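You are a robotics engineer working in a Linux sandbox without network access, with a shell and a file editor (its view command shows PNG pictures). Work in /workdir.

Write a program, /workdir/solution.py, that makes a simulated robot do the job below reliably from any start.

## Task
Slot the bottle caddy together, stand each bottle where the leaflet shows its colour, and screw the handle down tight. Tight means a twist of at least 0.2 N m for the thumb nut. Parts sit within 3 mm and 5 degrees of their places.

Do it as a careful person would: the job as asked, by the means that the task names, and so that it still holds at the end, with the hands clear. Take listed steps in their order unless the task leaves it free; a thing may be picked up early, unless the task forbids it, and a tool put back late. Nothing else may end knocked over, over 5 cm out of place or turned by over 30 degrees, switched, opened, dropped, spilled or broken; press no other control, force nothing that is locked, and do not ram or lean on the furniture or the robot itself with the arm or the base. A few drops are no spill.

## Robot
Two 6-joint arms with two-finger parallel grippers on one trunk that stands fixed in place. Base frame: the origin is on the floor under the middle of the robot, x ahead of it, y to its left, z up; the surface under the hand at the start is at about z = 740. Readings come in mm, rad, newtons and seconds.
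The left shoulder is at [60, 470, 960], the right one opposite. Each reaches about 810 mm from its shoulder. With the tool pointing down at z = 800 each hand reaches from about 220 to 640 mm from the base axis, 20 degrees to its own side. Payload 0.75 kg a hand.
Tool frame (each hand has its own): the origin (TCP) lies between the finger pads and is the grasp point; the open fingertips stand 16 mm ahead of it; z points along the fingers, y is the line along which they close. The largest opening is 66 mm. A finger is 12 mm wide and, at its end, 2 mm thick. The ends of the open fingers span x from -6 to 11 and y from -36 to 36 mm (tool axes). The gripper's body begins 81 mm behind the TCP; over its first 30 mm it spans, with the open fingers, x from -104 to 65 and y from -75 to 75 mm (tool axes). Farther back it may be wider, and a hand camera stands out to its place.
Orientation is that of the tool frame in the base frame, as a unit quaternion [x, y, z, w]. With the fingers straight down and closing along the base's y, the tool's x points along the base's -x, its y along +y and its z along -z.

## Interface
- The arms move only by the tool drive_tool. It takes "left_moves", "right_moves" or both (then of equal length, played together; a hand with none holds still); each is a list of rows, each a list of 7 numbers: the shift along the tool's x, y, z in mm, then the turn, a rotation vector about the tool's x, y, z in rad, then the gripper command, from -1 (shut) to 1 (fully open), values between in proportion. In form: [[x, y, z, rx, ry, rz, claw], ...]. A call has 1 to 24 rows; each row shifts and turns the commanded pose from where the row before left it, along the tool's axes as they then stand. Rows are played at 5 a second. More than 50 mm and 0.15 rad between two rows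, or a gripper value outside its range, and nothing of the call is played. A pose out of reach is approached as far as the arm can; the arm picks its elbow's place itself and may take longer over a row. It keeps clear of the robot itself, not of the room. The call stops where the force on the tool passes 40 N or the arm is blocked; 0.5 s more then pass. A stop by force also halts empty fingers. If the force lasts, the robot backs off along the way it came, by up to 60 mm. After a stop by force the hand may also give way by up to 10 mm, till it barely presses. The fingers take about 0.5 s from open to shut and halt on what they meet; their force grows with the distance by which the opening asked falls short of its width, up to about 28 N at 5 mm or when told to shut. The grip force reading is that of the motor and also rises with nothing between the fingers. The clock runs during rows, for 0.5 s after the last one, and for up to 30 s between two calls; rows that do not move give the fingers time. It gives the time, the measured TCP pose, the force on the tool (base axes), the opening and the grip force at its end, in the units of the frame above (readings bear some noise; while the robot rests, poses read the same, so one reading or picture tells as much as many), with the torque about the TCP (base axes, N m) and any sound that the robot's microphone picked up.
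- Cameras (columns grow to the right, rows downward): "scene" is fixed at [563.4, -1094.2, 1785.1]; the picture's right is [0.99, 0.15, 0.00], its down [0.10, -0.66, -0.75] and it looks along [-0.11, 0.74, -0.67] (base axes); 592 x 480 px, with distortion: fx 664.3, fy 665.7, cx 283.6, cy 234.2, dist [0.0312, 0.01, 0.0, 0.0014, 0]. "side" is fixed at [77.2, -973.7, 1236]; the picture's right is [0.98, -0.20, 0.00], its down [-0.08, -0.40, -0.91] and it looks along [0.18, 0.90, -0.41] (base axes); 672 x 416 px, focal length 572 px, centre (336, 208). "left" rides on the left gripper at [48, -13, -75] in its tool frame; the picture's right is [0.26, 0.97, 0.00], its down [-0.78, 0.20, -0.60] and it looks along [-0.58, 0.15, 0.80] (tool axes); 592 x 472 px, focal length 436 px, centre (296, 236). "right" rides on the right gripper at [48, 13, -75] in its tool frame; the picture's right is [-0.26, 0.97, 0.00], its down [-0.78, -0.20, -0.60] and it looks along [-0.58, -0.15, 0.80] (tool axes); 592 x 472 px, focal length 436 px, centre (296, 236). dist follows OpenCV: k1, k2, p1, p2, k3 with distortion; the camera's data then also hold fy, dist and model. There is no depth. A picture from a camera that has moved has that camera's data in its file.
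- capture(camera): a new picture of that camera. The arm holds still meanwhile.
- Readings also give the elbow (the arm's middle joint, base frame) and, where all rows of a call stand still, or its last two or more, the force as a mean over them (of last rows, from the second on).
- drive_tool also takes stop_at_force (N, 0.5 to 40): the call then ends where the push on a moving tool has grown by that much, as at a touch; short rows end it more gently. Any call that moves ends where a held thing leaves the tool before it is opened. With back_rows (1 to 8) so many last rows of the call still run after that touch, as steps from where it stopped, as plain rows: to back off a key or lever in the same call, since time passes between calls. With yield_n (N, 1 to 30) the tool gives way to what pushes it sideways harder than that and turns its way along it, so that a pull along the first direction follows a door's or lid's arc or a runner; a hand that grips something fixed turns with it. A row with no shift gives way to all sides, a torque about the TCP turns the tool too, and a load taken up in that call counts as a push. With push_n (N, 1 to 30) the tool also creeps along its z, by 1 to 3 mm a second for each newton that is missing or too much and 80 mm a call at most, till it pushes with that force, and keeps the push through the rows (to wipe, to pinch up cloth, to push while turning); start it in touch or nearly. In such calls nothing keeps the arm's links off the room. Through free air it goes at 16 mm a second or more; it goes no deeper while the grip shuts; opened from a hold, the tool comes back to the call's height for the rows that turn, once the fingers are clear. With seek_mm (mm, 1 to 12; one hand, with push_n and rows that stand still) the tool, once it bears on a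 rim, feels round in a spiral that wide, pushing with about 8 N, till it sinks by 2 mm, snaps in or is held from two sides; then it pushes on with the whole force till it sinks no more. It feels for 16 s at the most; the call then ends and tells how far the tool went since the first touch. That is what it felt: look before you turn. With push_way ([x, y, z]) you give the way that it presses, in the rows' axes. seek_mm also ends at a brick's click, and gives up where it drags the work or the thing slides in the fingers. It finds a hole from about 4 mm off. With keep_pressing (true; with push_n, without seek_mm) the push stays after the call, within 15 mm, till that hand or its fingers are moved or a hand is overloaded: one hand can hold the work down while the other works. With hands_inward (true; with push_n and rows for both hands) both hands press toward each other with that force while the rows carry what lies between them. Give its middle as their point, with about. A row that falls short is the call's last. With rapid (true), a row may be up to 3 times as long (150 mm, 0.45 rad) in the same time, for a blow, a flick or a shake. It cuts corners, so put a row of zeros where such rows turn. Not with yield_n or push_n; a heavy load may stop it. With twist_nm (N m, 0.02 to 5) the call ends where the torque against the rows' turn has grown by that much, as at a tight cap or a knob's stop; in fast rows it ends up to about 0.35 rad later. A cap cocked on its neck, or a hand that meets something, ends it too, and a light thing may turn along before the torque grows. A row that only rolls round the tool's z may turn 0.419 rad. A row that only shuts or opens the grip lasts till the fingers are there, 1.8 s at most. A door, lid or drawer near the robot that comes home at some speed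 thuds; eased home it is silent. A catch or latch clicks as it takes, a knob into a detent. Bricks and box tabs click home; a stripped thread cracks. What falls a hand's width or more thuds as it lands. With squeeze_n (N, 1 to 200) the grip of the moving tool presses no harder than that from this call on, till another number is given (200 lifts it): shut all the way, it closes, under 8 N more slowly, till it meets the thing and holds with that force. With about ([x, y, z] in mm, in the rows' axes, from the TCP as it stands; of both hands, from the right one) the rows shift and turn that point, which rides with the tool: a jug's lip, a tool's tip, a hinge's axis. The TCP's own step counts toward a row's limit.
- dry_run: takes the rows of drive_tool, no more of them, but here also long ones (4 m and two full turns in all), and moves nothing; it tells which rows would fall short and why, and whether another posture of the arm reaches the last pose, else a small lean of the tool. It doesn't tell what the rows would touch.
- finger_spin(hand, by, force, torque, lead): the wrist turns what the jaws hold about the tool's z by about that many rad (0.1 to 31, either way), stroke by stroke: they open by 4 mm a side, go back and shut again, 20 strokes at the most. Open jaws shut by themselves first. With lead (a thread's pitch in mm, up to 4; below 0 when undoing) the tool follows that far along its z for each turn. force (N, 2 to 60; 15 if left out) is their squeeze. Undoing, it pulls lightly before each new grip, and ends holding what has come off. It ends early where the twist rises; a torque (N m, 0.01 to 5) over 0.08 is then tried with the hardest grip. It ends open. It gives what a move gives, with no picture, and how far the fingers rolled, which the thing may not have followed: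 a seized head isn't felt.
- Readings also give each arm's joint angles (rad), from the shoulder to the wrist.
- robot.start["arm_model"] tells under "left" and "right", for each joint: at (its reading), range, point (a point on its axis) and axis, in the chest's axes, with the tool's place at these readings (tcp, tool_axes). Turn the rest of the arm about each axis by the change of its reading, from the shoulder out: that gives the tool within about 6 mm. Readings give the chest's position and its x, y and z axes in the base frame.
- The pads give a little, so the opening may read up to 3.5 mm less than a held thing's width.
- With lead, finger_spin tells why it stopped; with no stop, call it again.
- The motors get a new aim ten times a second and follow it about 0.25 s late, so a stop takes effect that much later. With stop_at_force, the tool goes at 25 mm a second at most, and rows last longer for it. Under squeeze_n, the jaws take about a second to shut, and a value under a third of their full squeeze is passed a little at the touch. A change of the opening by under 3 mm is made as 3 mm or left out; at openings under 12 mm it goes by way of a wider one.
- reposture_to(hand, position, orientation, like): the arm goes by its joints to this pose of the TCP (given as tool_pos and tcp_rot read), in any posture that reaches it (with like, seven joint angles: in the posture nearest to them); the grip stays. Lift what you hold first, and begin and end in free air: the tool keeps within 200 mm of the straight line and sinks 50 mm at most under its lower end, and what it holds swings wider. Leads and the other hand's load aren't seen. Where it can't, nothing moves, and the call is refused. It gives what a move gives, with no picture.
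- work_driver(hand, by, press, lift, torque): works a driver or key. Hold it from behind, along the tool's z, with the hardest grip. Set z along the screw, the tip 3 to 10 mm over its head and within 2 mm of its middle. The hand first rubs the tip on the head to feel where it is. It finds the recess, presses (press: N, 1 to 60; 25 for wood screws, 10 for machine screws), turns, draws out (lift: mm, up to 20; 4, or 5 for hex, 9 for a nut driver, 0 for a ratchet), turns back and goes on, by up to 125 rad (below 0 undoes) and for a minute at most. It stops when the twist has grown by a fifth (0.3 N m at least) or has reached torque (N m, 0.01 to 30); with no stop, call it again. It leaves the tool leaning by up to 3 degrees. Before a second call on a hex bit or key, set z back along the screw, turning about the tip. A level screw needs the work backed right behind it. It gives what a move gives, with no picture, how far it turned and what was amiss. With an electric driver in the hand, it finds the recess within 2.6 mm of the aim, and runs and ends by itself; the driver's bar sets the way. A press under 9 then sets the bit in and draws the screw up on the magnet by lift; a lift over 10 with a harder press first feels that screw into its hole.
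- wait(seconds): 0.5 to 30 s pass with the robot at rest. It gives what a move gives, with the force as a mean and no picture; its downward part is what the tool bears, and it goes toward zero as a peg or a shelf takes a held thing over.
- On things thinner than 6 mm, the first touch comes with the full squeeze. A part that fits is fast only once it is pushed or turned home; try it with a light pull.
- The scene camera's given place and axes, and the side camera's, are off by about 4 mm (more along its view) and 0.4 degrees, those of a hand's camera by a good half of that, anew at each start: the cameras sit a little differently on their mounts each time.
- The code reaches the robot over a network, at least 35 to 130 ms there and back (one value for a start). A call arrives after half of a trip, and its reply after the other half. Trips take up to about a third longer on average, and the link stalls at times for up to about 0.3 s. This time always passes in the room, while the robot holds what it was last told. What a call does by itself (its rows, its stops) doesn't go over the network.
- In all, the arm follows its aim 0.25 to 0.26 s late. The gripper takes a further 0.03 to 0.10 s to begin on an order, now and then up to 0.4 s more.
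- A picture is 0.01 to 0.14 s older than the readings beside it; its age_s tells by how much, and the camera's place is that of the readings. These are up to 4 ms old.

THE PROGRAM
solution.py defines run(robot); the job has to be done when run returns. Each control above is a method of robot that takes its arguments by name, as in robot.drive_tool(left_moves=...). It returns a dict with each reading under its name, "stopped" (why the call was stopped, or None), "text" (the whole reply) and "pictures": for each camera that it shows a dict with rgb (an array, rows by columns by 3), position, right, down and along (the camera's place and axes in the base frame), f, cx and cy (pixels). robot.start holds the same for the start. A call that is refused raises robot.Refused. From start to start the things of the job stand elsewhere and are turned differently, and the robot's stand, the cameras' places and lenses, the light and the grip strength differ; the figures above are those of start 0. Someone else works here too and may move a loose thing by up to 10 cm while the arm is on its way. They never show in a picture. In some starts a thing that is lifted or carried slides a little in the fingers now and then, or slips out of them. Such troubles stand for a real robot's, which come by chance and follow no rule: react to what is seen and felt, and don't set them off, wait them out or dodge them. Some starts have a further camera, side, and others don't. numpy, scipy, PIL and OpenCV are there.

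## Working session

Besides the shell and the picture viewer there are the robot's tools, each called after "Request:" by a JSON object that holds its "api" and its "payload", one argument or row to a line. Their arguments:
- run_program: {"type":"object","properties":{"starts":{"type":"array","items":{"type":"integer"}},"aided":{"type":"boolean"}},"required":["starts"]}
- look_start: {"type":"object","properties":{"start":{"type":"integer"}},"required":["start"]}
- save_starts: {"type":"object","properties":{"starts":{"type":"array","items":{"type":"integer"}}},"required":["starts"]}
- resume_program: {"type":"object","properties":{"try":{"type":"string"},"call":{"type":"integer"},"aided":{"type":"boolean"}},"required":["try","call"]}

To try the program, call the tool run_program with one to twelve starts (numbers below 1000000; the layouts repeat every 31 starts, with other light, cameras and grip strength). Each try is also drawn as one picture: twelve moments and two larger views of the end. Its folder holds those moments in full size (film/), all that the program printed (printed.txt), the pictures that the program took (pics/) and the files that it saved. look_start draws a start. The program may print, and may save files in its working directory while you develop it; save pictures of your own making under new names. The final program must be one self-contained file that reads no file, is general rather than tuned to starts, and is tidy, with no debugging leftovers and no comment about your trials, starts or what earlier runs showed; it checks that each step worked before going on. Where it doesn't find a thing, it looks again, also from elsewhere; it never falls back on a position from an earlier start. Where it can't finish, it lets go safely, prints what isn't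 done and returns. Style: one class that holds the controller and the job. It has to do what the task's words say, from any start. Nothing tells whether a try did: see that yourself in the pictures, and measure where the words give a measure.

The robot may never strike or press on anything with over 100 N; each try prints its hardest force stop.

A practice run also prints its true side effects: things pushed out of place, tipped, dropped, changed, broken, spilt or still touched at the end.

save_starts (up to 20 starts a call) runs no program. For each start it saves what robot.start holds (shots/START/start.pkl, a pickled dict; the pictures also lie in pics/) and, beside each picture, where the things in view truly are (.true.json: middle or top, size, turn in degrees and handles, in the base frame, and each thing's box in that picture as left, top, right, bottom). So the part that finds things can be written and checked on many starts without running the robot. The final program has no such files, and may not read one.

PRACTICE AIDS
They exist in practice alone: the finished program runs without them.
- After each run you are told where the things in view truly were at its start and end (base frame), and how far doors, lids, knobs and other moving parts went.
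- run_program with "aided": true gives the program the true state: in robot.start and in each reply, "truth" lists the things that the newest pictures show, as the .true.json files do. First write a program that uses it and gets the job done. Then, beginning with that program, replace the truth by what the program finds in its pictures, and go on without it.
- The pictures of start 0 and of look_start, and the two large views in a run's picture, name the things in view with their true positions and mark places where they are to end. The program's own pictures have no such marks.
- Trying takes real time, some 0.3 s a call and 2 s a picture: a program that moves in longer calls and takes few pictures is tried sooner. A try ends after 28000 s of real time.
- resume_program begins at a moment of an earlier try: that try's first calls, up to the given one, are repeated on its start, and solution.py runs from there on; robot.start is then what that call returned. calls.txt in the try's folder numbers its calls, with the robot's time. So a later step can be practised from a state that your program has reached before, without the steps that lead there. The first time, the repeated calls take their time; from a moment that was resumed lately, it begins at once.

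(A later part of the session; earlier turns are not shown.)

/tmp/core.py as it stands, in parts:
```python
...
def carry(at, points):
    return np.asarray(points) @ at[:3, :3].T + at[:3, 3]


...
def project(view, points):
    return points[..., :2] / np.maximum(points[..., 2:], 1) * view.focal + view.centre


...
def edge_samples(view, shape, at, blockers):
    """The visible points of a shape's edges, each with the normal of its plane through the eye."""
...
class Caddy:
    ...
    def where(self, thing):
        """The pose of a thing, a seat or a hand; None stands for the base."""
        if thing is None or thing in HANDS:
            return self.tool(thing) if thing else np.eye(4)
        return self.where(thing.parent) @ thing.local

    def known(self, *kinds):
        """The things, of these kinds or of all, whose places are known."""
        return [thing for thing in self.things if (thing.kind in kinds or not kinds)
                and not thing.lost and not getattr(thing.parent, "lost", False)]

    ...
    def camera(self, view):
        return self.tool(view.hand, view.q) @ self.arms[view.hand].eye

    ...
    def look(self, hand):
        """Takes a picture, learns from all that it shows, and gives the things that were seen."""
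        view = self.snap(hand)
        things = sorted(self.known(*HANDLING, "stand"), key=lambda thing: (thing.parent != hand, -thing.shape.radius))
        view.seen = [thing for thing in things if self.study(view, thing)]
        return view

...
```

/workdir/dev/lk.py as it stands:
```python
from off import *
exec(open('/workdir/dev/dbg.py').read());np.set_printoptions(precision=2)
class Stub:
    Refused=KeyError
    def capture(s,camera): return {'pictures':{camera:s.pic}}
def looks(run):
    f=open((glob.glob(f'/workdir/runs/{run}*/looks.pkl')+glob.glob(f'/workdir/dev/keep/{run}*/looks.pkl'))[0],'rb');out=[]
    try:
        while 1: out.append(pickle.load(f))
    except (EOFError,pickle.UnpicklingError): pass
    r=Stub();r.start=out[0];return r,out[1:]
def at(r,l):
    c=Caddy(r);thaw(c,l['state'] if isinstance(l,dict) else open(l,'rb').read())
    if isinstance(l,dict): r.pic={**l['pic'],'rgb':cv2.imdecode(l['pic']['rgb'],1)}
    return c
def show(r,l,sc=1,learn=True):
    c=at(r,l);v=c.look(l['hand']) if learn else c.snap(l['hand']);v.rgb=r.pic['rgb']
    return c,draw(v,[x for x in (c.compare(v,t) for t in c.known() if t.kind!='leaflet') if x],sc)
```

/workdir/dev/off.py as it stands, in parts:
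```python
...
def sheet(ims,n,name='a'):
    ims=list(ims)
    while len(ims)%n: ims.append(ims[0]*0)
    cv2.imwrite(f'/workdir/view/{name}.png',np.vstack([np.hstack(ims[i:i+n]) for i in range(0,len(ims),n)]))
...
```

```bash
cd /workdir; sed -n '/^\[184\] RETR/,/^\[250\]/p' runs/045_start208/log.txt | grep -v "drive_ r" | cut -c1-150 | head -70; ls runs/045_start208/pics | sed -n '1p;80,84p'; ls runs/045_start208/film
```

```text
[184] RETRIEVE middle[333.3 342.3 763.9]
[185]     drive_ l 9  t390 [379.7 402.6 900.7] F [ 1.2 -0.3  1. ] Mz -0.03 g 0.1 w 65.8  
[186]   look#78 l fra93/83 han91/89 sta68/80 sid93/82 sid85/63 mid59/73 cro78/73 cro86/78 | moved []
[186] TAKE_HOLD left middle[333.1 342.3 763.8]  
[187]     drive_ l 22  t397 [380.6 325.5 901.9] F [-3.   0.9 -0.6] Mz 0.0 g 0.1 w 65.8  
[188]     drive_ l 13  t400 [377.1 294.7 836.7] F [-0.5  0.5  1.7] Mz -0.06 g 0.2 w 65.8  
[189]   look#79 l sta70/75 sid81/90 sid89/58 mid69/92 cro84/92 | moved []
[190]     drive_ l 9  t403 [379.6 285.8 801.2] F [-0.1  0.7  1.5] Mz -0.02 g 0.1 w 65.8  
[191]   look#80 l sta74/60 sid87/56 mid56/92 cro86/89 | moved []
[192]     drive_ l 7  t406 [377.4 286.7 800.1] F [-1.2  1.8  1.3] Mz -0.04 g 0.1 w 65.8  
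[193]   look#81 l sta72/60 sid89/55 mid56/92 cro84/89 | moved []
[194]     drive_ l 6  t408 [381.6 279.5 773.2] F [-1.1  0.9  1.1] Mz -0.04 g 0.1 w 65.8  
[195]     drive_ l 2  t409 [382.8 276.7 773.8] F [-0.6  1.5 -0.1] Mz -0.04 g 32.7 w 61.0  
[195] take_hold -> True
[196]     drive_ l 11  t412 [380.9 275.1 847.5] F [ 0.3  0.1 -2.7] Mz 0.03 g 32.7 w 61.0  
[197]   look#82 l mid64/90 sta52/60 sid85/89 cro67/89 cro75/83 | moved ['mid[-3.6  0.1 -0.7  0.2  0.5 -0.2]']
[197] PUT_BACK left
[197] HAND_OVER left
[198]     drive_ l 20  t422 [315.6 278.6 922.7] F [ 2.6 -1.8 -0.9] Mz 0.02 g 32.8 w 61.0  
[199]     drive_ l 24  t428 [385.6 115.1 989.4] F [-1.4  1.8 -1.1] Mz -0.01 g 32.6 w 61.0  
[200]     drive_ l 10  t430 [ 379.2   38.9 1018. ] F [-1.9  3.2 -0.5] Mz 0.04 g 32.8 w 61.0  
[202]   look#83 l mid62/92 fra93/84 bit74/86 gin61/60 | moved ['mid[-0.5 -0.7  0.1  0.3  0.1 -1. ]']
[203]   look#84 r fra80/90 han98/82 sta70/75 sid60/78 sid63/69 mid75/92 cro64/88 cro79/86 gin80/53 nut67/89 | moved ['mid[ 0.3  1.  -0.1  0.5  0.2  0.
[203] TAKE_HOLD right middle[ 344.8  -19.8 1020.3]  
[206]   look#85 r fra84/91 sta66/78 sid74/91 sid66/90 mid85/85 gin74/81 nut71/79 | moved ['mid[-0.2  0.   0.1 -0.   0.  -0. ]']
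[208] take_hold -> True
[209]     drive_ l 2  t446 [ 379.2   38.8 1017.9] F [-0.3  2.7 -0.6] Mz -0.03 g 0.1 w 65.9  
[210]     drive_ l 10  t448 [ 329.    60.8 1057.5] F [ 1.  -3.5  0.9] Mz -0.11 g 0.0 w 65.9  
[211]   look#86 r mid97/89 fra88/85 sta68/89 sid69/91 sid70/90 cro92/77 | moved ['mid[ 0.  -0.2 -0.1 -0.1 -0.6  0.1]']
[212]   look#87 l fra91/85 mid53/92 cid82/90 bit80/69 cid78/89 bit79/75 | moved ['mid[ 0.7  0.1 -0.2  0.   0.1  0. ]']
[212] hand_over -> right
[212] HAND_OVER right
[213]     drive_ l 23  t459 [ 250.8  441.1 1100.7] F [ 2.1 -0.5  0.7] Mz -0.01 g 0.1 w 65.9  
[215]     drive_ l 13  t467 [ 343.6   73.7 1178.6] F [-1.7  2.2 -1.3] Mz -0.01 g 0.1 w 65.9  
[216]   look#88 r mid87/89 | moved ['mid[ 0.1 -0.1  0.4 -0.1 -0.8 -0.1]']
[217]   look#89 l fra87/83 mid73/89 bit79/86 gin73/88 cid69/49 bit96/60 | moved ['mid[-0.5 -0.2  0.4 -0.1  1.4  0.3]']
[217] TAKE_HOLD left middle[ 421.   -29.3 1070.7]  
[218]     drive_ l 2  t469 [ 344.6   71.9 1175. ] F [ 2.  -2.3  3.7] Mz -0.02 g 0.0 w 21.9  
[219]     drive_ l 17  t473 [ 312.    73.  1141.4] F [ 3.4 -2.5  0.6] Mz -0.11 g 0.1 w 21.9  
[220]     drive_ l 11  t476 [ 425.4   84.4 1071.5] F [0.4 0.3 1.7] Mz -0.1 g 0.0 w 21.9  
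[221]   look#90 l mid76/90 cid82/74 | moved ['mid[ 0.1 -0.1 -0.2  0.  -0.5 -0. ]']
[222]     drive_ l 10  t479 [ 424.1   20.9 1072.5] F [-2.4  1.9 -0.9] Mz -0.09 g 0.0 w 21.9  
[223]     drive_ l 2  t480 [ 424.7   20.3 1072.9] F [-2.6  2.9  0. ] Mz -0.02 g 33.2 w 5.0  
[223] take_hold -> True
[226]   look#91 l mid71/90 cid73/71 | moved ['mid[-1.1  0.1 -0.2  0.2  0.1 -0. ]']
[227]   look#92 r mid77/87 | moved ['mid[-1.   0.   0.4  0.1  1.4  0.1]']
[227] hand_over -> left
[227] DELIVER left middle[345.3 426.5 747.8]
[230]     drive_ l 16  t497 [ 337.7  285.2 1003.9] F [ 3.1 -0.9 -0.1] Mz 0.05 g 33.0 w 5.0  
[231]     drive_ l 10  t499 [348.  420.4 876.3] F [ 0.8 -0.2  1.3] Mz 0.03 g 33.1 w 5.0  
[234]   look#93 r fra89/89 sta68/86 sid73/91 sid79/90 mid65/91 cro87/87 cro82/92 | moved ['mid[ 3.  -0.7  0.5 -0.8 -1.1  0.1]']
[235]   look#94 l mid82/88 sta61/71 sid82/86 sid89/63 cro78/90 cro86/90 | moved ['mid[-10.3   0.8  -2.1   0.2   1.1   0.1]']
[236]     drive_ l 11  t509 [346.8 429.2 825.9] F [ 0.5 -0.7  1.2] Mz -0.01 g 33.4 w 5.0  
[237]   look#95 r fra87/87 sta60/79 sid73/91 sid79/90 mid64/90 cro87/90 cro84/86 | moved ['mid[ 6.9  0.2  3.1 -0.1 -0.8 -0.5]']
[238]   look#96 l mid79/74 sta73/67 sid80/81 !sid89/24 cro87/89 | moved ['mid[-4.5 -0.2 -2.4  0.3 -0.4  0.2]']
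[238]   misfit middle h32 [2.7 2.1] tilt 0.4
[239]     drive_ l 6  t512 [346.  427.8 825.2] F [-0.1 -0.1  0.8] Mz -0.01 g 33.2 w 5.0  
[240]   look#97 r fra88/89 sta58/79 sid74/91 sid79/90 mid69/89 cro92/90 cro84/86 | moved ['mid[ 6.5 -0.4  1.6 -0.2  0.3  0.1]']
[241]   look#98 l mid84/84 sta71/66 sid78/87 !sid89/25 cro89/89 | moved ['mid[-12.7   0.3  -2.1  -0.3   2.8   0.5]']
[241]   misfit middle h32 [7.  3.8] tilt 2.2
[242]     drive_ l 7  t516 [344.6 432.8 824.8] F [ 0.9 -0.1  0.9] Mz 0.02 g 32.8 w 5.0  
[243]   look#99 r fra88/89 sta60/76 sid74/92 sid80/91 mid73/87 cro85/91 cro83/84 | moved ['mid[11.8 -0.2  2.6 -0.5 -2.8 -0.8]']
[244]   look#100 l mid64/86 sta70/64 sid79/83 cro88/90 | moved ['mid[ 0.5 -0.3 -0.3  0.1 -0.   0. ]']
[244]   misfit middle h32 [12.5  4.9] tilt 1.6
[245]     drive_ l 7  t519 [348.2 421.4 823.4] F [0.2 0.  0.5] Mz 0.02 g 33.4 w 5.0  
[246]   look#101 r fra88/85 sta59/79 sid74/92 sid78/90 mid70/90 cro88/90 cro85/87 | moved ['mid[ 0.3  0.2  0.   0.2 -0.2  0. ]']
[247]   look#102 l mid79/80 sta71/68 sid80/88 !sid86/20 cro90/89 cro59/60 | moved ['mid[-10.5   0.5  -1.7   0.6   1.5   0.3]']
[247]   misfit middle h32 [11.2  0.6] tilt 1.2
[248]     drive_ l 7  t523 [345.2 431.2 824.5] F [ 0.7 -0.1  0.5] Mz 0.01 g 32.9 w 5.0  
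[249]   look#103 r fra87/86 sta59/78 sid74/92 sid79/90 mid71/89 cro89/91 cro86/86 | moved ['mid[ 9.9 -0.4  2.1 -0.4 -1.5 -0.3]']
000_left.json
119_right.png
121_right.json
121_right.png
123_right.json
123_right.png
00_0s.png
01_35s.png
02_102s.png
03_133s.png
04_187s.png
05_283s.png
06_412s.png
07_574s.png
08_790s.png
09_930s.png
10_1091s.png
11_1176s.png
```

```bash
cd /workdir; cat src/e_looking.py; sed -n '/def draw/,/^def /p' dev/off.py; cat dev/fb.py
```

```text
    # ------------------------------------------------------------ looking

    def blank_view(self, hand, q):
        picture = self.robot.start["pictures"][hand]
        view = SimpleNamespace(hand=hand, q=q, size=picture["rgb"].shape[:2], focal=picture["f"],
                               centre=np.array([picture["cx"], picture["cy"]]) - 0.5, width=self.width(hand))
        view.mask = finger_mask(view, self.arms[hand].eye, view.width)
        view.parts = self.parts(OTHER[hand])
        return view

    def snap(self, hand):
        arm = self.arms[hand]
        picture = self.robot.capture(camera=hand)["pictures"][hand]
        view = self.blank_view(hand, inverse(shoulder(hand), self.camera_reading(picture) @ inv(arm.mount)))
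        develop(view, picture["rgb"])
        tint(view, arm.cast)
        return view

    def camera(self, view):
        return self.tool(view.hand, view.q) @ self.arms[view.hand].eye

    def scenery(self, view, but=()):
        """All that may hide something in a view: shapes, their poses and a margin for each."""
        return ([(shape, at, 3.0) for shape, at in view.parts] + [(shape_of("room"), np.eye(4), 0.0)]
                + [(thing.shape, self.where(thing), 0.0) for thing in self.known() if thing not in but])

    def compare(self, view, thing, extra=0.0, shape=None):
        """Matches a thing where the filter expects it, give or take extra, and leaves its estimate as it is."""
        self.drift_to(view.hand, view.q)
        if thing.parent == OTHER[view.hand]:
            self.drift_to(thing.parent, self.joints(thing.parent))
        at, sway, camera = self.where(thing), self.sway(thing), self.sway(view.hand, view.q)
        if thing.parent == view.hand:
            at, sway = self.tool(view.hand, view.q) @ thing.local, camera.copy()
            sway[:, thing.slot:thing.slot + 6] = adjoint(at)
        slot, back = self.arms[view.hand].slot, inv(self.camera(view))
        camera[:, slot + 12:slot + 18] = adjoint(self.camera(view))
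        gain = inv(adjoint(at)) @ (sway - camera)
        but = [other for other in self.things if other is thing or (shape and other.parent is thing)]
        blockers = [(other, back @ place, margin) for other, place, margin in self.scenery(view, but)]
        spread = gain @ self.covariance @ gain.T + extra
        result = match(view, shape or thing.shape, back @ at, spread, blockers, self.rng)
        if result:
            result.gain, result.extra = gain, extra
            if thing.kind in BOTTLES and thing.parent:
                result.noise += glass_noise(inv(back @ at)[:3, 3], result.points)
        return result

    def see_fingers(self, view):
        """Finds how the camera really sits on the hand from the edges of both fingers."""
        arm = self.arms[view.hand]
        points = np.vstack([finger_shape(side).marks + [0, side * view.width / 2, 0] for side in (-1, 1)])
        ways = np.vstack([finger_shape(side).mark_ways for side in (-1, 1)])

        def sampler(at):
            inside = (np.abs(project(view, carry(at, points)) - view.centre) < view.centre - 6).all(1)
            return points[inside], unit(np.cross(ways, points - inv(at)[:3, 3]))[inside]
        gain = np.zeros((6, len(self.covariance)))
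        gain[:, arm.slot + 12:arm.slot + 18] = -adjoint(arm.eye)
        spread = gain @ self.covariance @ gain.T
        result = match(view, finger_shape(1), inv(arm.eye), spread, [], self.rng, sampler)
        if result and result.fit > 0.55:
            result.gain, result.noise = gain, np.diag(np.square([0.6, 0.2, 0.4, 0.003, 0.003, 0.003]))
            self.absorb(result)
            view.mask = finger_mask(view, arm.eye, view.width)

    @staticmethod
    def astray(thing):
        """Whether a board or the handle has come to rest in another way than it is kept."""
        if thing.kind not in SLATS or thing.parent or thing.lost:
            return False
        return thing.kind in BOARDS or tilt(thing.local) > 0.15 or thing.local[2, 3] > TABLE + 3

    def play(self, thing):
        """The covariance by which a thing may shift unseen."""
        if thing.parent in HANDS:
            gain = adjoint(inv(thing.local))
            return gain @ GRIPPED @ gain.T
        if self.astray(thing):
            return TUMBLED / 4
        return SLOTTED if thing.parent and thing.kind not in ROUND else resting(thing.kind, 3, 0.03, thing.local)

    def study(self, view, thing):
        """Updates the filter with a thing's match in a view, and tells whether it was seen."""
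        best, least, held = self.compare(view, thing), 0.42, thing.parent in HANDS
        if best is None:
            return False
        enough = 40 if held else max(60, 0.2 * len(thing.shape.points))
        for scale in (1, 3, 8) if held else (1, 3):
            if best.count > enough and best.fit < (0.75 if held or self.astray(thing) else 0.55):
                wider = self.compare(view, thing, scale ** 2 * self.play(thing))
                if wider and wider.count > enough and wider.merit > best.merit + 0.15 * best.fit + 0.02 * scale:
                    best, least = wider, 0.46 + 0.02 * scale
        if best.fit < least or best.colour < (0.1 if best.fit > 0.62 and best.count > 100 else 0.3):
            thing.misses += best.count > 40
            return False
        self.loosen(thing, best.extra)
        thing.misses = 0
        for _ in range(4):
            self.absorb(best)
            best = norm(best.step * IN_MM) > 2.5 and self.compare(view, thing)
            if not best or best.fit < 0.42:
                break
        return True

    def look(self, hand):
        """Takes a picture, learns from all that it shows, and gives the things that were seen."""
        view = self.snap(hand)
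        things = sorted(self.known(*HANDLING, "stand"), key=lambda thing: (thing.parent != hand, -thing.shape.radius))
        view.seen = [thing for thing in things if self.study(view, thing)]
        return view

    def free(self, seats, *kinds):
        return [seat for seat in seats if not any(self.at_seat(thing, seat) for thing in self.known(*kinds))]

    def vacancies(self, thing):
        """The free places in the stand and the caddy into which a thing may have dropped."""
        kinds = BOTTLES if thing.kind in BOTTLES else [thing.kind]
        seats = [seat for seat in (thing.home, *self.seats) if seat and seat.parent and seat.kind in kinds]
        return self.free(seats, *kinds)

    def has_room(self, thing, at):
        """Whether the other things leave room for one at a pose."""
        others = self.obstacles([other for other in self.things if thing in (other, other.parent)])
        return (clearance([(thing.shape, at)], others, 0) > -6
                and all(outreach(at, self.where(twin)) > 15 for twin in self.known(thing.kind) if twin is not thing))

    def tumbles(self, thing, views):
        """Poses, turned any way, at which a dropped thing would explain the paint and the edges in some views."""
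        origin, size = pose(*thing.fell_at[:2] - 60 * GRAIN, TABLE - 2), (120, 120, 42)
        points, alike = carry(origin, np.argwhere(np.ones(size)) * GRAIN), likeness(thing.shape.paints[0][0])
        votes, live, sights = np.zeros((2, len(points))), np.nonzero(points[:, 2] > TABLE)[0], []
        for exact, view in product((False, True), views):
            back, scenery = inv(self.camera(view)), self.scenery(view)
            blockers = [(shape, back @ at, margin + 0.5) for shape, at, margin in scenery if exact]
            seen = live[in_sight(view if exact else unclaimed(view, inv(back), scenery), points[live], back, blockers)]
            fit = alike[lookup(view.colour, project(view, carry(back, points[seen])))]
            votes[:, seen] += np.array([fit, 1 - fit]) * (0.15 if exact else 1)
            live = live[votes[1, live] < 1.5 * votes[0, live] + 2.5]
            if exact:
                shown = np.bincount(seen, minlength=len(points)).astype(np.uint8)
                sights.append((view, back @ origin, shown.reshape(size)))
        cloud = ((votes[0] + 0.3) / (votes.sum(0) + 1)).reshape(size)
        sights.sort(key=lambda sight: -(cloud ** 6 * sight[2]).sum())
        return [origin @ at for at in tumbled_poses(thing.shape, cloud, sights[:8], self.rng)]

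    def hunches(self, thing, shape, views):
        """Where a lost thing might be: views that may show the place, and what anchor() needs to put it there."""
        along = thing.local[:3, 0] if thing is self.frame and self.seats else np.zeros(3)
        rests = [np.eye(4), FALLEN] if thing.kind in BOTTLES and self.seats else [np.eye(4)]
        for rest in rests if thing.kind not in BOARDS else ():
            options = []
            for view in views:
                left = unclaimed(view, self.camera(view), self.scenery(view))
                options += [(score, view, at) for score, at in guesses(left, self.camera(view), shape, rest, self.rng)]
            spread = resting(thing.kind, min(20, 0.2 * thing.shape.radius), 0.15, rest)
            for _, view, at in sorted(options, key=lambda option: -option[0])[:12]:
                yield [view], (None, at @ pose(yaw=np.pi * (at[:3, 0] @ along < 0)) @ rest, spread)
        for seat in self.vacancies(thing):
            yield views, (seat.parent, seat.local, 4 * SLOTTED)
        for at in self.tumbles(thing, views) if thing.kind in SLATS and thing.fell_at is not None else ():
            if thing.kind in BOARDS or at[2, 2] > 0:
                yield views, (None, at, TUMBLED)

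    def find(self, thing, views):
        """Searches some views for a thing, and keeps the place for which most of them vote."""
        riders = [(other.shape, other.local) for other in self.things if other.parent is thing is self.stand]
        shape = joined([*riders, (thing.shape, np.eye(4))]) if riders else None
        thing.lost, leads = True, []
        for showing, place in list(self.hunches(thing, shape or thing.shape, views)):
            self.anchor(thing, *place)
            promises = [self.promise(view, thing, shape) for view in showing]
            if max(promises) > 0:
                leads.append((max(promises), place, [showing[np.argmax(promises)], *views]))
        before = self.memory()
        best, most = None, 0
        for _, place, voters in sorted(leads, key=lambda lead: -lead[0])[:6]:
            self.anchor(thing, *place)
            votes = sum(self.vote(view, thing, shape) for view in voters) * (0.85 if self.astray(thing) else 1)
            if votes > most and (thing.parent or self.has_room(thing, thing.local)):
                best, most = self.memory(), votes
            self.recall(before)
        thing.parent, thing.lost = None, True
        self.recall(best or [])
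        return not thing.lost

    def promise(self, view, thing, shape):
        """How well a view fits a thing near where it is supposed to be; 0 if it is not there."""
        result = self.compare(view, thing, shape=shape)
        if (result and result.fit > 0.45 and result.colour > 0.45 and result.count > 0.25 * len(thing.shape.points)
                and (thing.parent or self.has_room(thing, thing.local @ step_pose(result.step)))):
            return result.merit + 0.05 * np.log(result.count)
        return 0

    def vote(self, view, thing, shape):
        """Over 0 if a view shows a newly found thing, which it then places better; -1 if it should and doesn't."""
        result = self.compare(view, thing, shape=shape)
        if not result or result.count < max(40, 0.15 * len(thing.shape.points)):
            return 0
        if result.fit < 0.42 or result.colour < 0.3:
            return -1
        self.absorb(result)
        return 2 * result.fit - 0.4

    def read_leaflet(self, views):
        for view in views:
            found = self.leaflet.lost and leaflet_dots(view, self.camera(view))
            if found:
                self.anchor(self.leaflet, None, found[0], 0)
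                self.cells = found[1]

    def interpret(self, views):
        """Checks what is known against the views of a survey, and searches them for what is not."""
        for kind in ("frame", "leaflet", "stand", *BOARDS, *reversed(BOTTLES), "handle", "nut"):
            if kind == "leaflet":
                self.read_leaflet(views)
                continue
            for thing in self.known(kind):
                thing.misses = 0
                if not any([self.study(view, thing) for view in views]) and thing.misses and thing.parent is None:
                    thing.lost = True
            for thing in self.things:
                if thing.kind == kind and thing.lost:
                    self.find(thing, views)

    def survey(self, first=False):
        """Looks over the whole table with both hands, and again from other places while something is missing.

        Later surveys look from somewhat different places, and do without a part till its turn comes.
        """
        views = []
        for outlooks in OUTLOOKS:
            for hand in sorted(HANDS, key=lambda hand: -self.tool(hand)[0, 3]):
                self.rest(OTHER[hand])
                for x, y, z, yaw, lean in outlooks if first else self.rng.normal(outlooks, (25, 25, 0, 12, 3)):
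                    if self.try_travel(hand, pose(x, SIDE[hand] * y, z) @ pointing(SIDE[hand] * yaw * DEG, lean * DEG)):
                        self.set_claw(hand, OPENING)
                        views.append(self.snap(hand))
                if self.table is None:
                    self.calibrate(hand, [view for view in views if view.hand == hand])
            self.interpret(views)
            if len(self.known()) == len(self.things):
                break
        missing = [thing.kind for thing in (self.things if first else (self.frame, self.leaflet)) if thing.lost]
        if missing:
            raise RuntimeError("can't find the " + ", the ".join(missing))
        if self.table is None:
            self.table = self.table_outline(views)

    def calibrate(self, hand, views):
        if not views:
            raise RuntimeError(f"the {hand} hand gets no view of the table")
        arm = self.arms[hand]
        arm.cast = table_cast(views).astype(np.float32)
        for view in views:
            tint(view, arm.cast)
            self.see_fingers(view)

    def table_outline(self, views):
        """The half planes of the table: each side lies a little short of where the grey round the things ends."""
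        points = np.array(list(product(range(100, 1000, 10), range(-900, 1000, 10), [TABLE])))
        votes = np.zeros(len(points))
        for view in views:
            back, cast = inv(self.camera(view)), self.arms[view.hand].cast
            grey = norm(cv2.blur(view.chroma.astype(np.float32), (7, 7)) - cast, axis=2) < 0.045
            free = in_sight(view, points, back, [(shape, back @ at, 20) for shape, at, _ in self.scenery(view)])
            votes += free * np.where(lookup(grey, project(view, carry(back, points))), 1, -1)
        feet = np.vstack([carry(self.where(thing), thing.shape.corners[thing.shape.corners[:, 2] < 12])
                          for thing in self.known()])

        def side(facing, angles):
            along = pose(yaw=facing)[:3, 1]
            near, options = np.abs(points @ along - (feet @ along).mean()) < 0.6 * np.ptp(feet @ along), []
            for outward in (pose(yaw=facing + angle * DEG)[:3, 0] for angle in angles):
                least = (feet @ outward).max()
                strips = ((points[near] @ outward - least) / 5).clip(0).astype(int)
                scores = np.cumsum(np.bincount(strips, np.interp(votes[near], (-1, 0, 1), (-3, -0.2, 1))))
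                options.append((scores.max(), [*outward[:2], -least - max(0, 5 * scores.argmax() - 10)]))
            return max(options)[1]
        front = side(np.pi, range(-25, 26))
        return np.array([front, *(side(np.arctan2(front[1], front[0]) + k * np.pi / 2, [0]) for k in (1, 2, 3))])
def draw(v,results,sc=1,mask=False):
    im=cv2.resize(v.rgb[:,:,::-1].copy(),None,fx=sc,fy=sc,interpolation=cv2.INTER_CUBIC)
    if mask:
        m=cv2.resize(v.mask.astype(np.uint8),None,fx=sc,fy=sc,interpolation=0);im[cv2.morphologyEx(m,cv2.MORPH_GRADIENT,np.ones((2,2)))>0]=(255,0,255)
    for r in results:
        for u,w in zip(r.pixels,r.weight): cv2.circle(im,tuple(((u+.5)*sc).astype(int)),1 if sc>=2 else 0,(0,int(255*w),int(255*(1-w))),-1)
    return cv2.rotate(im,cv2.ROTATE_180)
def sheet(ims,n,name='a'):
from lk import *
def last_survey(run):
    r,L=looks(run);txt=open(glob.glob(f'/workdir/runs/{run}*/log.txt')[0]).read().split('\n')
    n=[int(l[1:l.index(']')]) for l in txt if 'SURVEY' in l][-1];L=[l for l in L if l['call']>n];views=[];T={}
    for l in L:
        c=at(r,l);v=c.snap(l['hand']);v.rgb=r.pic['rgb'];views.append(v)
        for t in l['truth'] or []: T[tuple(t['centre'])]=t
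    c=at(r,L[0])
    drops=[(l.split()[1],np.array(l[l.index('[')+1:l.index(']')].split(),float)) for l in open(glob.glob(f'/workdir/runs/{run}*/printed.txt')[0]) if l.startswith('DROP')]
    for t in c.things:
        t.fell_at=dict(drops).get(t.kind) if t.lost else None
    return c,views,list(T.values())
def tell(t,a):
    z=carry(a,t.shape.corners)[:,2];return f"{carry(a,t.shape.middle).round()} yaw{wrap(heading(a),np.pi)/DEG:.0f} tilt{tilt(a)/DEG:.0f} z{z.min():.0f}-{z.max():.0f}"
def truths(c,t,T):
    return [f"{x['centre']} yaw{wrap(x['yaw']*DEG,np.pi)/DEG:.0f} tilt{x['tilt']} z{x['foot_top_z']}" for x in T if kind_of(x['name'])==t.kind and all(norm(carry(c.where(o),o.shape.middle)-x['centre'])>8 for o in c.known(t.kind) if o is not t)]
```

```bash
cd /workdir; cat src/c_vision.py
```

```text
# ---------------------------------------------------------------- matching shapes to pictures

# Each paint's hue, the spread of that, and its least and most saturation, with the table taken as grey.
PAINTS = {"wood": (-0.98, 0.07, 0.27, 0.62), "brown": (-0.91, 0.12, 0.35, 1.0), "green": (-2.5, 0.35, 0.22, 0.55),
          "brass": (-1.23, 0.08, 0.5, 1.1), "red": (-0.08, 0.12, 0.5, 1.5), "yellow": (-1.43, 0.06, 0.55, 1.5),
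          "blue": (2.05, 0.18, 0.35, 1.1), "cider": (-2.18, 0.16, 0.5, 1.5), "bitter": (-0.58, 0.2, 0.28, 1.1),
          "ginger": (-1.25, 0.07, 0.6, 1.1)}
HUES, SATURATIONS, BINS = np.linspace(-np.pi, np.pi, 500), np.linspace(-2.4, 1.2, 64), 8
GRAIN = 5.0


def project(view, points):
    return points[..., :2] / np.maximum(points[..., 2:], 1) * view.focal + view.centre


def lookup(image, pixels, layer=0):
    """Values at the nearest pixels; the border stands in for all that lies beyond it."""
    rows, columns = image.shape[-2:]
    column, row = (np.clip(pixels[..., k] + 0.5, 0, size - 1).astype(np.int32)
                   for k, size in enumerate((columns, rows)))
    return image.take((row + layer * rows) * columns + column)


def finger_mask(view, mount, width):
    """The pixels that the hand's own fingers cover, and the picture's border."""
    rows, columns = view.size
    grid = np.stack(np.meshgrid(np.arange(2, columns, 4), np.arange(2, rows, 4)), -1)
    rays = np.c_[(grid.reshape(-1, 2) - view.centre) / view.focal, np.ones(grid.size // 2)] * 200
    covered = False
    for side in (-1, 1):
        eye = pose(y=-side * width / 2) @ mount
        covered = covered | hides(finger_shape(side), carry(eye, rays), eye[:3, 3], 0.9)
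    mask = cv2.resize(covered.reshape(grid.shape[:2]).astype(np.uint8), (columns, rows),
                      interpolation=cv2.INTER_NEAREST)
    mask[:4] = mask[-4:] = mask[:, :4] = mask[:, -4:] = 1
    return mask > 0


def develop(view, rgb):
    """Adds to a view its tones, colours, and the quarter pixels to the nearest edge of each direction."""
    view.tone = cv2.GaussianBlur(np.sqrt(rgb.astype(np.float32) + 4) * 16, (0, 0), 0.7)
    smooth = cv2.GaussianBlur(view.tone, (0, 0), 0.8)
    dx, dy = cv2.Sobel(smooth, -1, 1, 0) / 8, cv2.Sobel(smooth, -1, 0, 1) / 8
    xx, yy, xy = (dx * dx).sum(2), (dy * dy).sum(2), (dx * dy).sum(2)
    angle, strength = np.arctan2(2 * xy, xx - yy) / 2, np.sqrt((xx + yy + np.hypot(xx - yy, 2 * xy)) / 2)
    view.faint = max(1.2, 2.5 * float(np.median(strength)))
    slopes = [(50 * strength * part(angle)).astype(np.int16) for part in (np.cos, np.sin)]
    edges = cv2.Canny(*slopes, 50 * view.faint, 100 * view.faint, L2gradient=True) > 0
    blanks = [~edges | (np.abs(wrap(angle - k * np.pi / BINS, np.pi)) > 0.33) for k in range(BINS)]
    gaps = [cv2.distanceTransform(blank.astype(np.uint8), cv2.DIST_L2, 3) for blank in blanks]
    view.distance = np.array([cv2.convertScaleAbs(gap, alpha=4) for gap in gaps])
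    logs = np.log(cv2.GaussianBlur(rgb.astype(np.float32), (0, 0), 1.0) + 4)
    view.chroma, view.lit = (logs[..., ::2] - logs[..., 1:2]).astype(np.float16), np.abs(logs[..., 1] - 4.7) < 0.7
    view.glare = logs.max(2) > np.log(230)


def table_cast(views):
    """The chroma that the grey table has in one camera's pictures."""
    chroma = np.vstack([view.chroma[~view.mask & view.lit][::20] for view in views])
    cast, chroma = np.zeros(2), chroma.astype(float)
    for radius in (0.3, 0.15, 0.08, 0.05, 0.04):
        cast = np.median(chroma[norm(chroma - cast, axis=1) < radius], 0)
    return cast


def tint(view, cast):
    """Gives each pixel its place in the tables of likeness."""
    red, blue = np.moveaxis(view.chroma - cast, 2, 0)
    hue, saturation = np.searchsorted(HUES[1:], np.arctan2(blue, red)), np.log(np.hypot(red, blue) + 1e-3)
    index = (view.glare, hue, np.searchsorted(SATURATIONS[1:], saturation))
    view.colour = np.ravel_multi_index(index, (2, len(HUES), len(SATURATIONS))).astype(np.uint16)


@cache
def likeness(paint):
    """How much each colour looks like a paint, from 0 to 1; under glare, paints are paler and less red."""
    hue, spread, pale, deep = PAINTS[paint]
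    glare, turn = np.arange(2)[:, None, None], wrap(HUES[:, None] - hue)
    faded = (SATURATIONS - SATURATIONS.clip(np.log(pale) - 0.8 * glare, np.log(deep))) / 0.2
    turned = (turn - turn.clip(-0.3 * glare, 0)) / spread
    return np.maximum(np.exp(-0.5 * (faded ** 2 + (turned ** 2 - 1.5).clip(0))), 0.3 * glare).ravel()


def in_sight(view, points, at, blockers):
    """Which points of a thing at a pose (camera frame, as are the blockers') the view can show."""
    points = carry(at, points)
    seen = (points[:, 2] > 20) & ~lookup(view.mask, project(view, points))
    for shape, other, margin in blockers:
        if seen.any():
            back = inv(other)
            seen[seen] = ~hides(shape, carry(back, points[seen]), back[:3, 3], margin)
    return seen


def edge_samples(view, shape, at, blockers):
    """The visible points of a shape's edges, each with the normal of its plane through the eye."""
    eye = inv(at)[:3, 3]
    points, normals = [shape.points], [unit(np.cross(shape.ways, shape.points - eye))]
    x, y, radius, z, slope = shape.outline.T
    cosine = (radius + slope * (z - eye[2])) / np.hypot(eye[0] - x, eye[1] - y)
    for side in (-1, 1):
        angle = np.arctan2(eye[1] - y, eye[0] - x) + side * np.arccos(np.clip(cosine, -1, 1))
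        grazed = np.abs(cosine) < 0.97
        points.append(np.c_[x + radius * np.cos(angle), y + radius * np.sin(angle), z][grazed])
        normals.append(unit(np.c_[np.cos(angle), np.sin(angle), slope])[grazed])
    points, normals = np.vstack(points), np.vstack(normals)
    seen = in_sight(view, points, at, [*blockers, (shape, at, -0.08)])
    return points[seen], normals[seen]


def in_picture(view, points, normals, at):
    """Pixels and picture normals of edge samples, and how a step of the thing moves them along those."""
    placed, across = carry(at, points), (normals @ at[:3, :3].T)[:, :2]
    gain = view.focal / (np.maximum(placed[:, 2], 1) * (norm(across, axis=1) + 1e-6))
    return project(view, placed), unit(across), np.c_[normals, np.cross(points, normals)] * gain[:, None]


def nearest_edges(view, pixels, across, span):
    """The offset along each normal to the best edge within span, and the trust it deserves."""
    offsets = np.arange(-span - 1, span + 1.1, 0.5)
    profile = 0
    for shift in (-2, 0, 2):
        at = pixels[:, None] + across[:, None] * offsets[:, None] + shift * (across[:, None, ::-1] * [1, -1])
        profile = profile + cv2.remap(view.tone, at.astype(np.float32), None, cv2.INTER_LINEAR,
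                                      borderMode=cv2.BORDER_REPLICATE) / 3
    slope, offsets = norm(profile[:, 2:] - profile[:, :-2], axis=2), offsets[1:-1]
    peak = (slope[:, 1:-1] > slope[:, :-2]) & (slope[:, 1:-1] >= slope[:, 2:])
    merit = peak * np.minimum(slope[:, 1:-1], 8 * view.faint) * np.exp(-0.5 * (offsets[1:-1] / (0.6 * span)) ** 2)
    row, best = np.arange(len(pixels)), merit.argmax(1) + 1
    before, top, after = (slope[row, best + k] for k in (-1, 0, 1))
    offset = offsets[best] + 0.5 * np.clip(0.5 * (before - after) / (before - 2 * top + after - 1e-6), -1, 1)
    return offset, np.clip((top / view.faint - 1) / 1.5, 0, 1) * (merit.max(1) > 0)


def moved_pixels(view, points, at, steps):
    """The pixels of some points after each of many steps from a pose."""
    turns = at[:3, :3] @ Rotation.from_rotvec(steps[:, 3:]).as_matrix()
    moves = np.concatenate([turns, carry(at, steps[:, :3])[..., None]], 2)
    x, y, z = moves.swapaxes(0, 1).astype(np.float32) @ np.c_[points, np.ones(len(points))].T.astype(np.float32)
    scale = np.float32(view.focal) / np.maximum(z, 1)
    return np.moveaxis([x * scale + np.float32(view.centre[0]), y * scale + np.float32(view.centre[1])], 0, -1)


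def paint_scores(view, paints, at, steps):
    """How well the colours fit after each step: the mean over the paints that are in sight."""
    scores = []
    for name, points in paints:
        pixels = moved_pixels(view, points, at, steps)
        free = ~lookup(view.mask, pixels)
        alike, doubt = (likeness(name)[lookup(view.colour, pixels)] * free).sum(1), 1 + 0.1 * len(points)
        scores.append((alike + 0.3 * doubt) / (free.sum(1) + doubt))
    return np.mean(scores, 0) if scores else np.full(len(steps), 0.6)


def rough_steps(view, points, normals, paints, at, spread, rng):
    """A few steps from the expected pose, as far as its spread allows, that bring it onto edges."""
    some = rng.permutation(len(points))[:140]
    _, across, gain = in_picture(view, points[some], normals[some], at)
    bins = np.round(np.arctan2(across[:, 1], across[:, 0]) * BINS / np.pi).astype(np.int32) % BINS
    root = np.linalg.cholesky(spread)
    power, axes = np.linalg.eigh((gain @ root).T @ (gain @ root) / len(some))
    power, root = np.maximum(power, 0), root @ axes
    if power.sum() < 0.5:
        return [np.zeros(6)]
    scale = np.clip(np.sqrt(power.max()) / 3, 1.5, 8)
    cloud = rng.normal(size=(int(min(12000, 60 * np.sqrt(1 + 4 * power / scale ** 2).prod())), 6)) * 1.3
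    while True:
        steps = cloud @ root.T
        closeness = (1 / (1 + (np.arange(256) / 4 / scale) ** 2)).astype(np.float32)
        score = (closeness[lookup(view.distance, moved_pixels(view, points[some], at, steps), bins)].mean(1)
                 + 0.5 * paint_scores(view, paints, at, steps) - 0.004 * (cloud ** 2).sum(1))
        best = []
        for candidate in cloud[np.argsort(-score)[:300]]:
            if len(best) < 12 and all(power @ (candidate - kept) ** 2 > scale ** 2 for kept in best):
                best.append(candidate)
        if scale < 1.1:
            return [root @ candidate for candidate in best[:3]]
        scatter = rng.normal(size=(90, len(best), 6)) * 0.5 / np.sqrt(1 + power / scale ** 2)
        cloud, scale = np.vstack([best, (best + scatter).reshape(-1, 6)]), scale * 0.7


def model_noise(points):
    """The covariance of a match's error that comes from the shape being a little off at these points."""
    gain, extent = adjoint(pose(*points.mean(0))), norm(points.std(0))
    return gain @ np.diag(np.repeat([0.15, max(0.0012, 0.2 / extent)], 3) ** 2) @ gain.T


def refine(view, sampler, at, spread, step):
    """Draws a pose onto the edges near it. Gives the step, what the picture says of it, and the fit."""
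    prior = inv(spread)
    for span in (3, 2.5, 2, 2):
        if span != 2.5:
            points, normals = sampler(at @ step_pose(step))
        if len(points) < 12:
            return None
        pixels, across, _ = in_picture(view, points, normals, at @ step_pose(step))
        offset, trust = nearest_edges(view, pixels, across, span)
        found = pixels + across * offset[:, None]
        blur = np.hypot(1, 0.25 * view.focal / carry(at @ step_pose(step), points)[:, 2])
        for _ in range(3):
            pixels, _, gain = in_picture(view, points, normals, at @ step_pose(step))
            miss, gain = ((found - pixels) * across).sum(1) / blur, gain / blur[:, None]
            weight = trust / (1 + (miss / (0.3 * span)) ** 2)
            information, pull = gain.T @ (gain * weight[:, None]), gain.T @ (weight * miss)
            evidence = pull + information @ step
            step = np.linalg.solve(information + prior, evidence)
    return SimpleNamespace(step=step, information=information, evidence=evidence, fit=weight.mean(), count=len(points),
                           surprise=step @ prior @ step, noise=model_noise(points), points=points)


def match(view, shape, at, spread, blockers, rng, sampler=None):
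    """The best match of a shape near a pose in the camera's frame, or None if it is out of sight."""
    sampler = sampler or (lambda placed: edge_samples(view, shape, placed, blockers))
    spread = spread + np.diag([1e-4] * 3 + [1e-8] * 3)
    points, normals = sampler(at)
    if len(points) < 16:
        return None
    paints = [(name, probes[in_sight(view, probes, at, blockers)]) for name, probes in shape.paints]
    paints = [(name, probes) for name, probes in paints if len(probes) > 2]
    results = [refine(view, sampler, at, spread, step)
               for step in rough_steps(view, points, normals, paints, at, spread, rng)]
    results = [result for result in results if result]
    for result in results:
        result.colour = paint_scores(view, paints, at, result.step[None])[0]
        result.merit = result.fit + 0.5 * result.colour - 0.004 * result.surprise
    return max(results, key=lambda result: result.merit, default=None)


def on_level(view, camera, pixels, heights):
    """Where the rays through some pixels meet given heights."""
    rays = np.c_[(pixels - view.centre) / view.focal, np.ones(len(pixels))] @ camera[:3, :3].T
    return camera[:3, 3] + rays * ((heights - camera[2, 3]) / np.minimum(rays[:, 2], -0.01))[:, None]


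def unclaimed(view, camera, scenery):
    """A view with all that is already known masked out."""
    mask = np.zeros(view.size, np.uint8)
    for shape, at, _ in scenery:
        for hull in shape.hulls:
            corners = carry(inv(camera) @ at, hull)
            if corners[:, 2].min() > 10:
                cv2.fillConvexPoly(mask, cv2.convexHull(project(view, corners).astype(np.int32)), 1)
    return SimpleNamespace(**{**vars(view), "mask": view.mask | (cv2.dilate(mask, np.ones((7, 7))) > 0)})


def guesses(view, camera, shape, rest, rng, count=3000):
    """A few places on the table at which the colours of a resting shape fit the picture, each with a score."""
    paints = [(name, carry(rest, probes)) for name, probes in shape.paints]
    paint, probes = paints[0]
    pixels = np.argwhere((likeness(paint) > 0.5)[view.colour] & ~view.mask)[:, ::-1]
    if len(pixels) < 20:
        return []
    probes, steps = rng.choice(probes, count), np.zeros((count, 6))
    steps[:, 5] = 0 if shape.round and not lies(rest) else rng.uniform(-np.pi, np.pi, count)
    steps[:, :3] = (on_level(view, camera, rng.choice(pixels, count), TABLE + probes[:, 2])
                    - Rotation.from_rotvec(steps[:, 3:]).apply(probes))
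    steps = steps[(np.abs(steps[:, :2] - [490, 0]) < [320, 680]).all(1)]
    scores = paint_scores(view, paints, inv(camera), steps)
    if len(shape.halo):
        scores -= 0.6 * paint_scores(view, [(paint, carry(rest, shape.halo))], inv(camera), steps)
    found = []
    while len(found) < 4 and scores.max(initial=0) > 0.35:
        best = steps[scores.argmax()]
        found.append((scores.max(), step_pose(best)))
        scores[np.hypot(norm((steps - best)[:, :2], axis=1), 120 * wrap(steps[:, 5] - best[5], np.pi)) < 40] = 0
    return found


def outline_scores(view, back, shown, turns, places, shape, scale):
    """How much nearer than by chance a shape's edges lie to a view's at each of many poses, where a grid shows them."""
    some = slice(None, None, len(shape.points) // 50)
    points, ways = shape.points[some] @ turns.swapaxes(1, 2) + places[:, None], shape.ways[some] @ turns.swapaxes(1, 2)
    seen = map_coordinates(shown, np.moveaxis(points, 2, 0) / GRAIN, order=0)
    points, ways = carry(back, points), ways @ back[:3, :3].T
    across = np.cross(ways, points)
    bins = np.round(np.arctan2(across[..., 1], across[..., 0]) * BINS / np.pi).astype(np.int32) % BINS
    closeness = 1 / (1 + (view.distance / np.float32(4 * scale)) ** 2)
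    closeness -= [cv2.blur(layer, (int(12 * scale),) * 2) for layer in closeness]
    return (lookup(closeness, project(view, points), bins) * seen).mean(1)


def tumbled_poses(shape, cloud, sights, rng):
    """The best poses, turned any way, of a shape in a grid of how its paint fits, given views of that grid."""
    half, seeds = (shape.high - shape.low) / 2, np.argwhere(cloud > 0.42)
    if not len(seeds):
        return []
    turns, weights = Rotation.random(40000, rng).as_matrix(), cloud[tuple(seeds.T)] ** 6
    middles = GRAIN * rng.choice(seeds, len(turns), p=weights / weights.sum())
    middles += np.einsum("nij,nj->ni", turns, rng.uniform(-half, half, middles.shape) * 0.7)
    for scale in 24 * 0.86 ** np.arange(22):
        places = middles - turns @ shape.middle
        points = turns @ shape.skin[:60].T + places[..., None]
        scores = map_coordinates(cloud, points.swapaxes(0, 1) / GRAIN, order=1).mean(1)
        if scale < 15:
            scores += 2 * np.mean([outline_scores(*sight, turns, places, shape, max(scale, 2)) for sight in sights], 0)
        best, order = [], np.argsort(-scores)
        marks = np.c_[middles, (turns * half @ turns.swapaxes(1, 2)).reshape(-1, 9)]
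        while len(best) < 4 + 4 * scale and len(order):
            best.append(order[0])
            order = order[norm(marks[order] - marks[order[0]], axis=1) > 10 + scale]
        chosen = np.resize(best, int(1000 * np.sqrt(scale)))
        steps = rng.normal(size=(len(chosen), 6)) * 0.6 * scale / np.r_[1, 1, 1, np.sqrt(half @ half - half ** 2)]
        steps[:len(best)] = 0
        middles, turns = middles[chosen] + steps[:, :3], turns[chosen] @ Rotation.from_rotvec(steps[:, 3:]).as_matrix()
        turns[len(best)::3] *= [1, -1, -1]
    return [pose_of(turn, middle) @ pose(roll=flip) @ pose(*-shape.middle)
            for turn, middle in zip(turns[:3], middles) for flip in (0, np.pi)]


def leaflet_dots(view, camera):
    """The leaflet's pose and the paints of the six caps in its view from above, if they show."""
    paints, centres = [], []
    for paint in BOTTLES.values():
        _, _, stats, middles = cv2.connectedComponentsWithStats((likeness(paint) > 0.25)[view.colour].astype(np.uint8))
        dots = (stats[:, 4] > 5) & (stats[:, 4] < 900) & (stats[:, 4] > 0.5 * stats[:, 2] * stats[:, 3])
        paints, centres = paints + [paint] * dots.sum(), centres + list(middles[dots])
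    centres = np.reshape(centres, (-1, 2))
    for left, right in permutations(on_level(view, camera, centres, TABLE + DOTS[0, 2]), 2):
        if abs(norm(left - right) - norm(DOTS[0] - DOTS[2])) < 6 and left[1] > right[1]:
            at = pose(*(left + right) / 2, np.arctan2(right[0] - left[0], left[1] - right[1])) @ pose(*-DOTS[1])
            pixels = project(view, carry(inv(camera) @ at, DOTS))
            gaps = norm(pixels[:, None] - centres, axis=2)
            shown = [paints[index] for index in gaps.argmin(1)]
            if gaps.min(1).max() < 0.2 * norm(pixels[0] - pixels[1]) and all(shown.count(p) == 2 for p in shown):
                return at, shown
    return None
```

```bash
cd /workdir/dev; cat >> lk.py <<'E'
def overlay(c,v,items,sc=1,crop=None):
    im=cv2.resize(v.rgb[:,:,::-1].copy(),None,fx=sc,fy=sc,interpolation=cv2.INTER_CUBIC);back=inv(c.camera(v))
    for shape,a,col in items:
        p,_=edge_samples(v,shape,back@a,[])
        for u in project(v,carry(back@a,p)): cv2.circle(im,tuple(((u+.5)*sc).astype(int)),1 if sc>=2 else 0,col,-1)
    return cv2.rotate(im,cv2.ROTATE_180)
def peek(r,l,kinds):
    c=at(r,l);v=c.look(l['hand']);v.rgb=r.pic['rgb'];return overlay(c,v,[(t.shape,c.where(t),(255,0,255)) for t in c.known(*kinds)])
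E
sed -n '/^def sheet/,+4p' off.py; cat > /tmp/t.py <<'E'
from lk import *
r,L=looks('045_start208')
sheet([peek(r,[l for l in L if l['call']>=n][0],['middle']) for n in (186,189,212,234)],2)
E
./py /tmp/t.py
```

```text
def sheet(ims,n,name='a'):
    ims=list(ims)
    while len(ims)%n: ims.append(ims[0]*0)
    cv2.imwrite(f'/workdir/view/{name}.png',np.vstack([np.hstack(ims[i:i+n]) for i in range(0,len(ims),n)]))
def moves(run):
```

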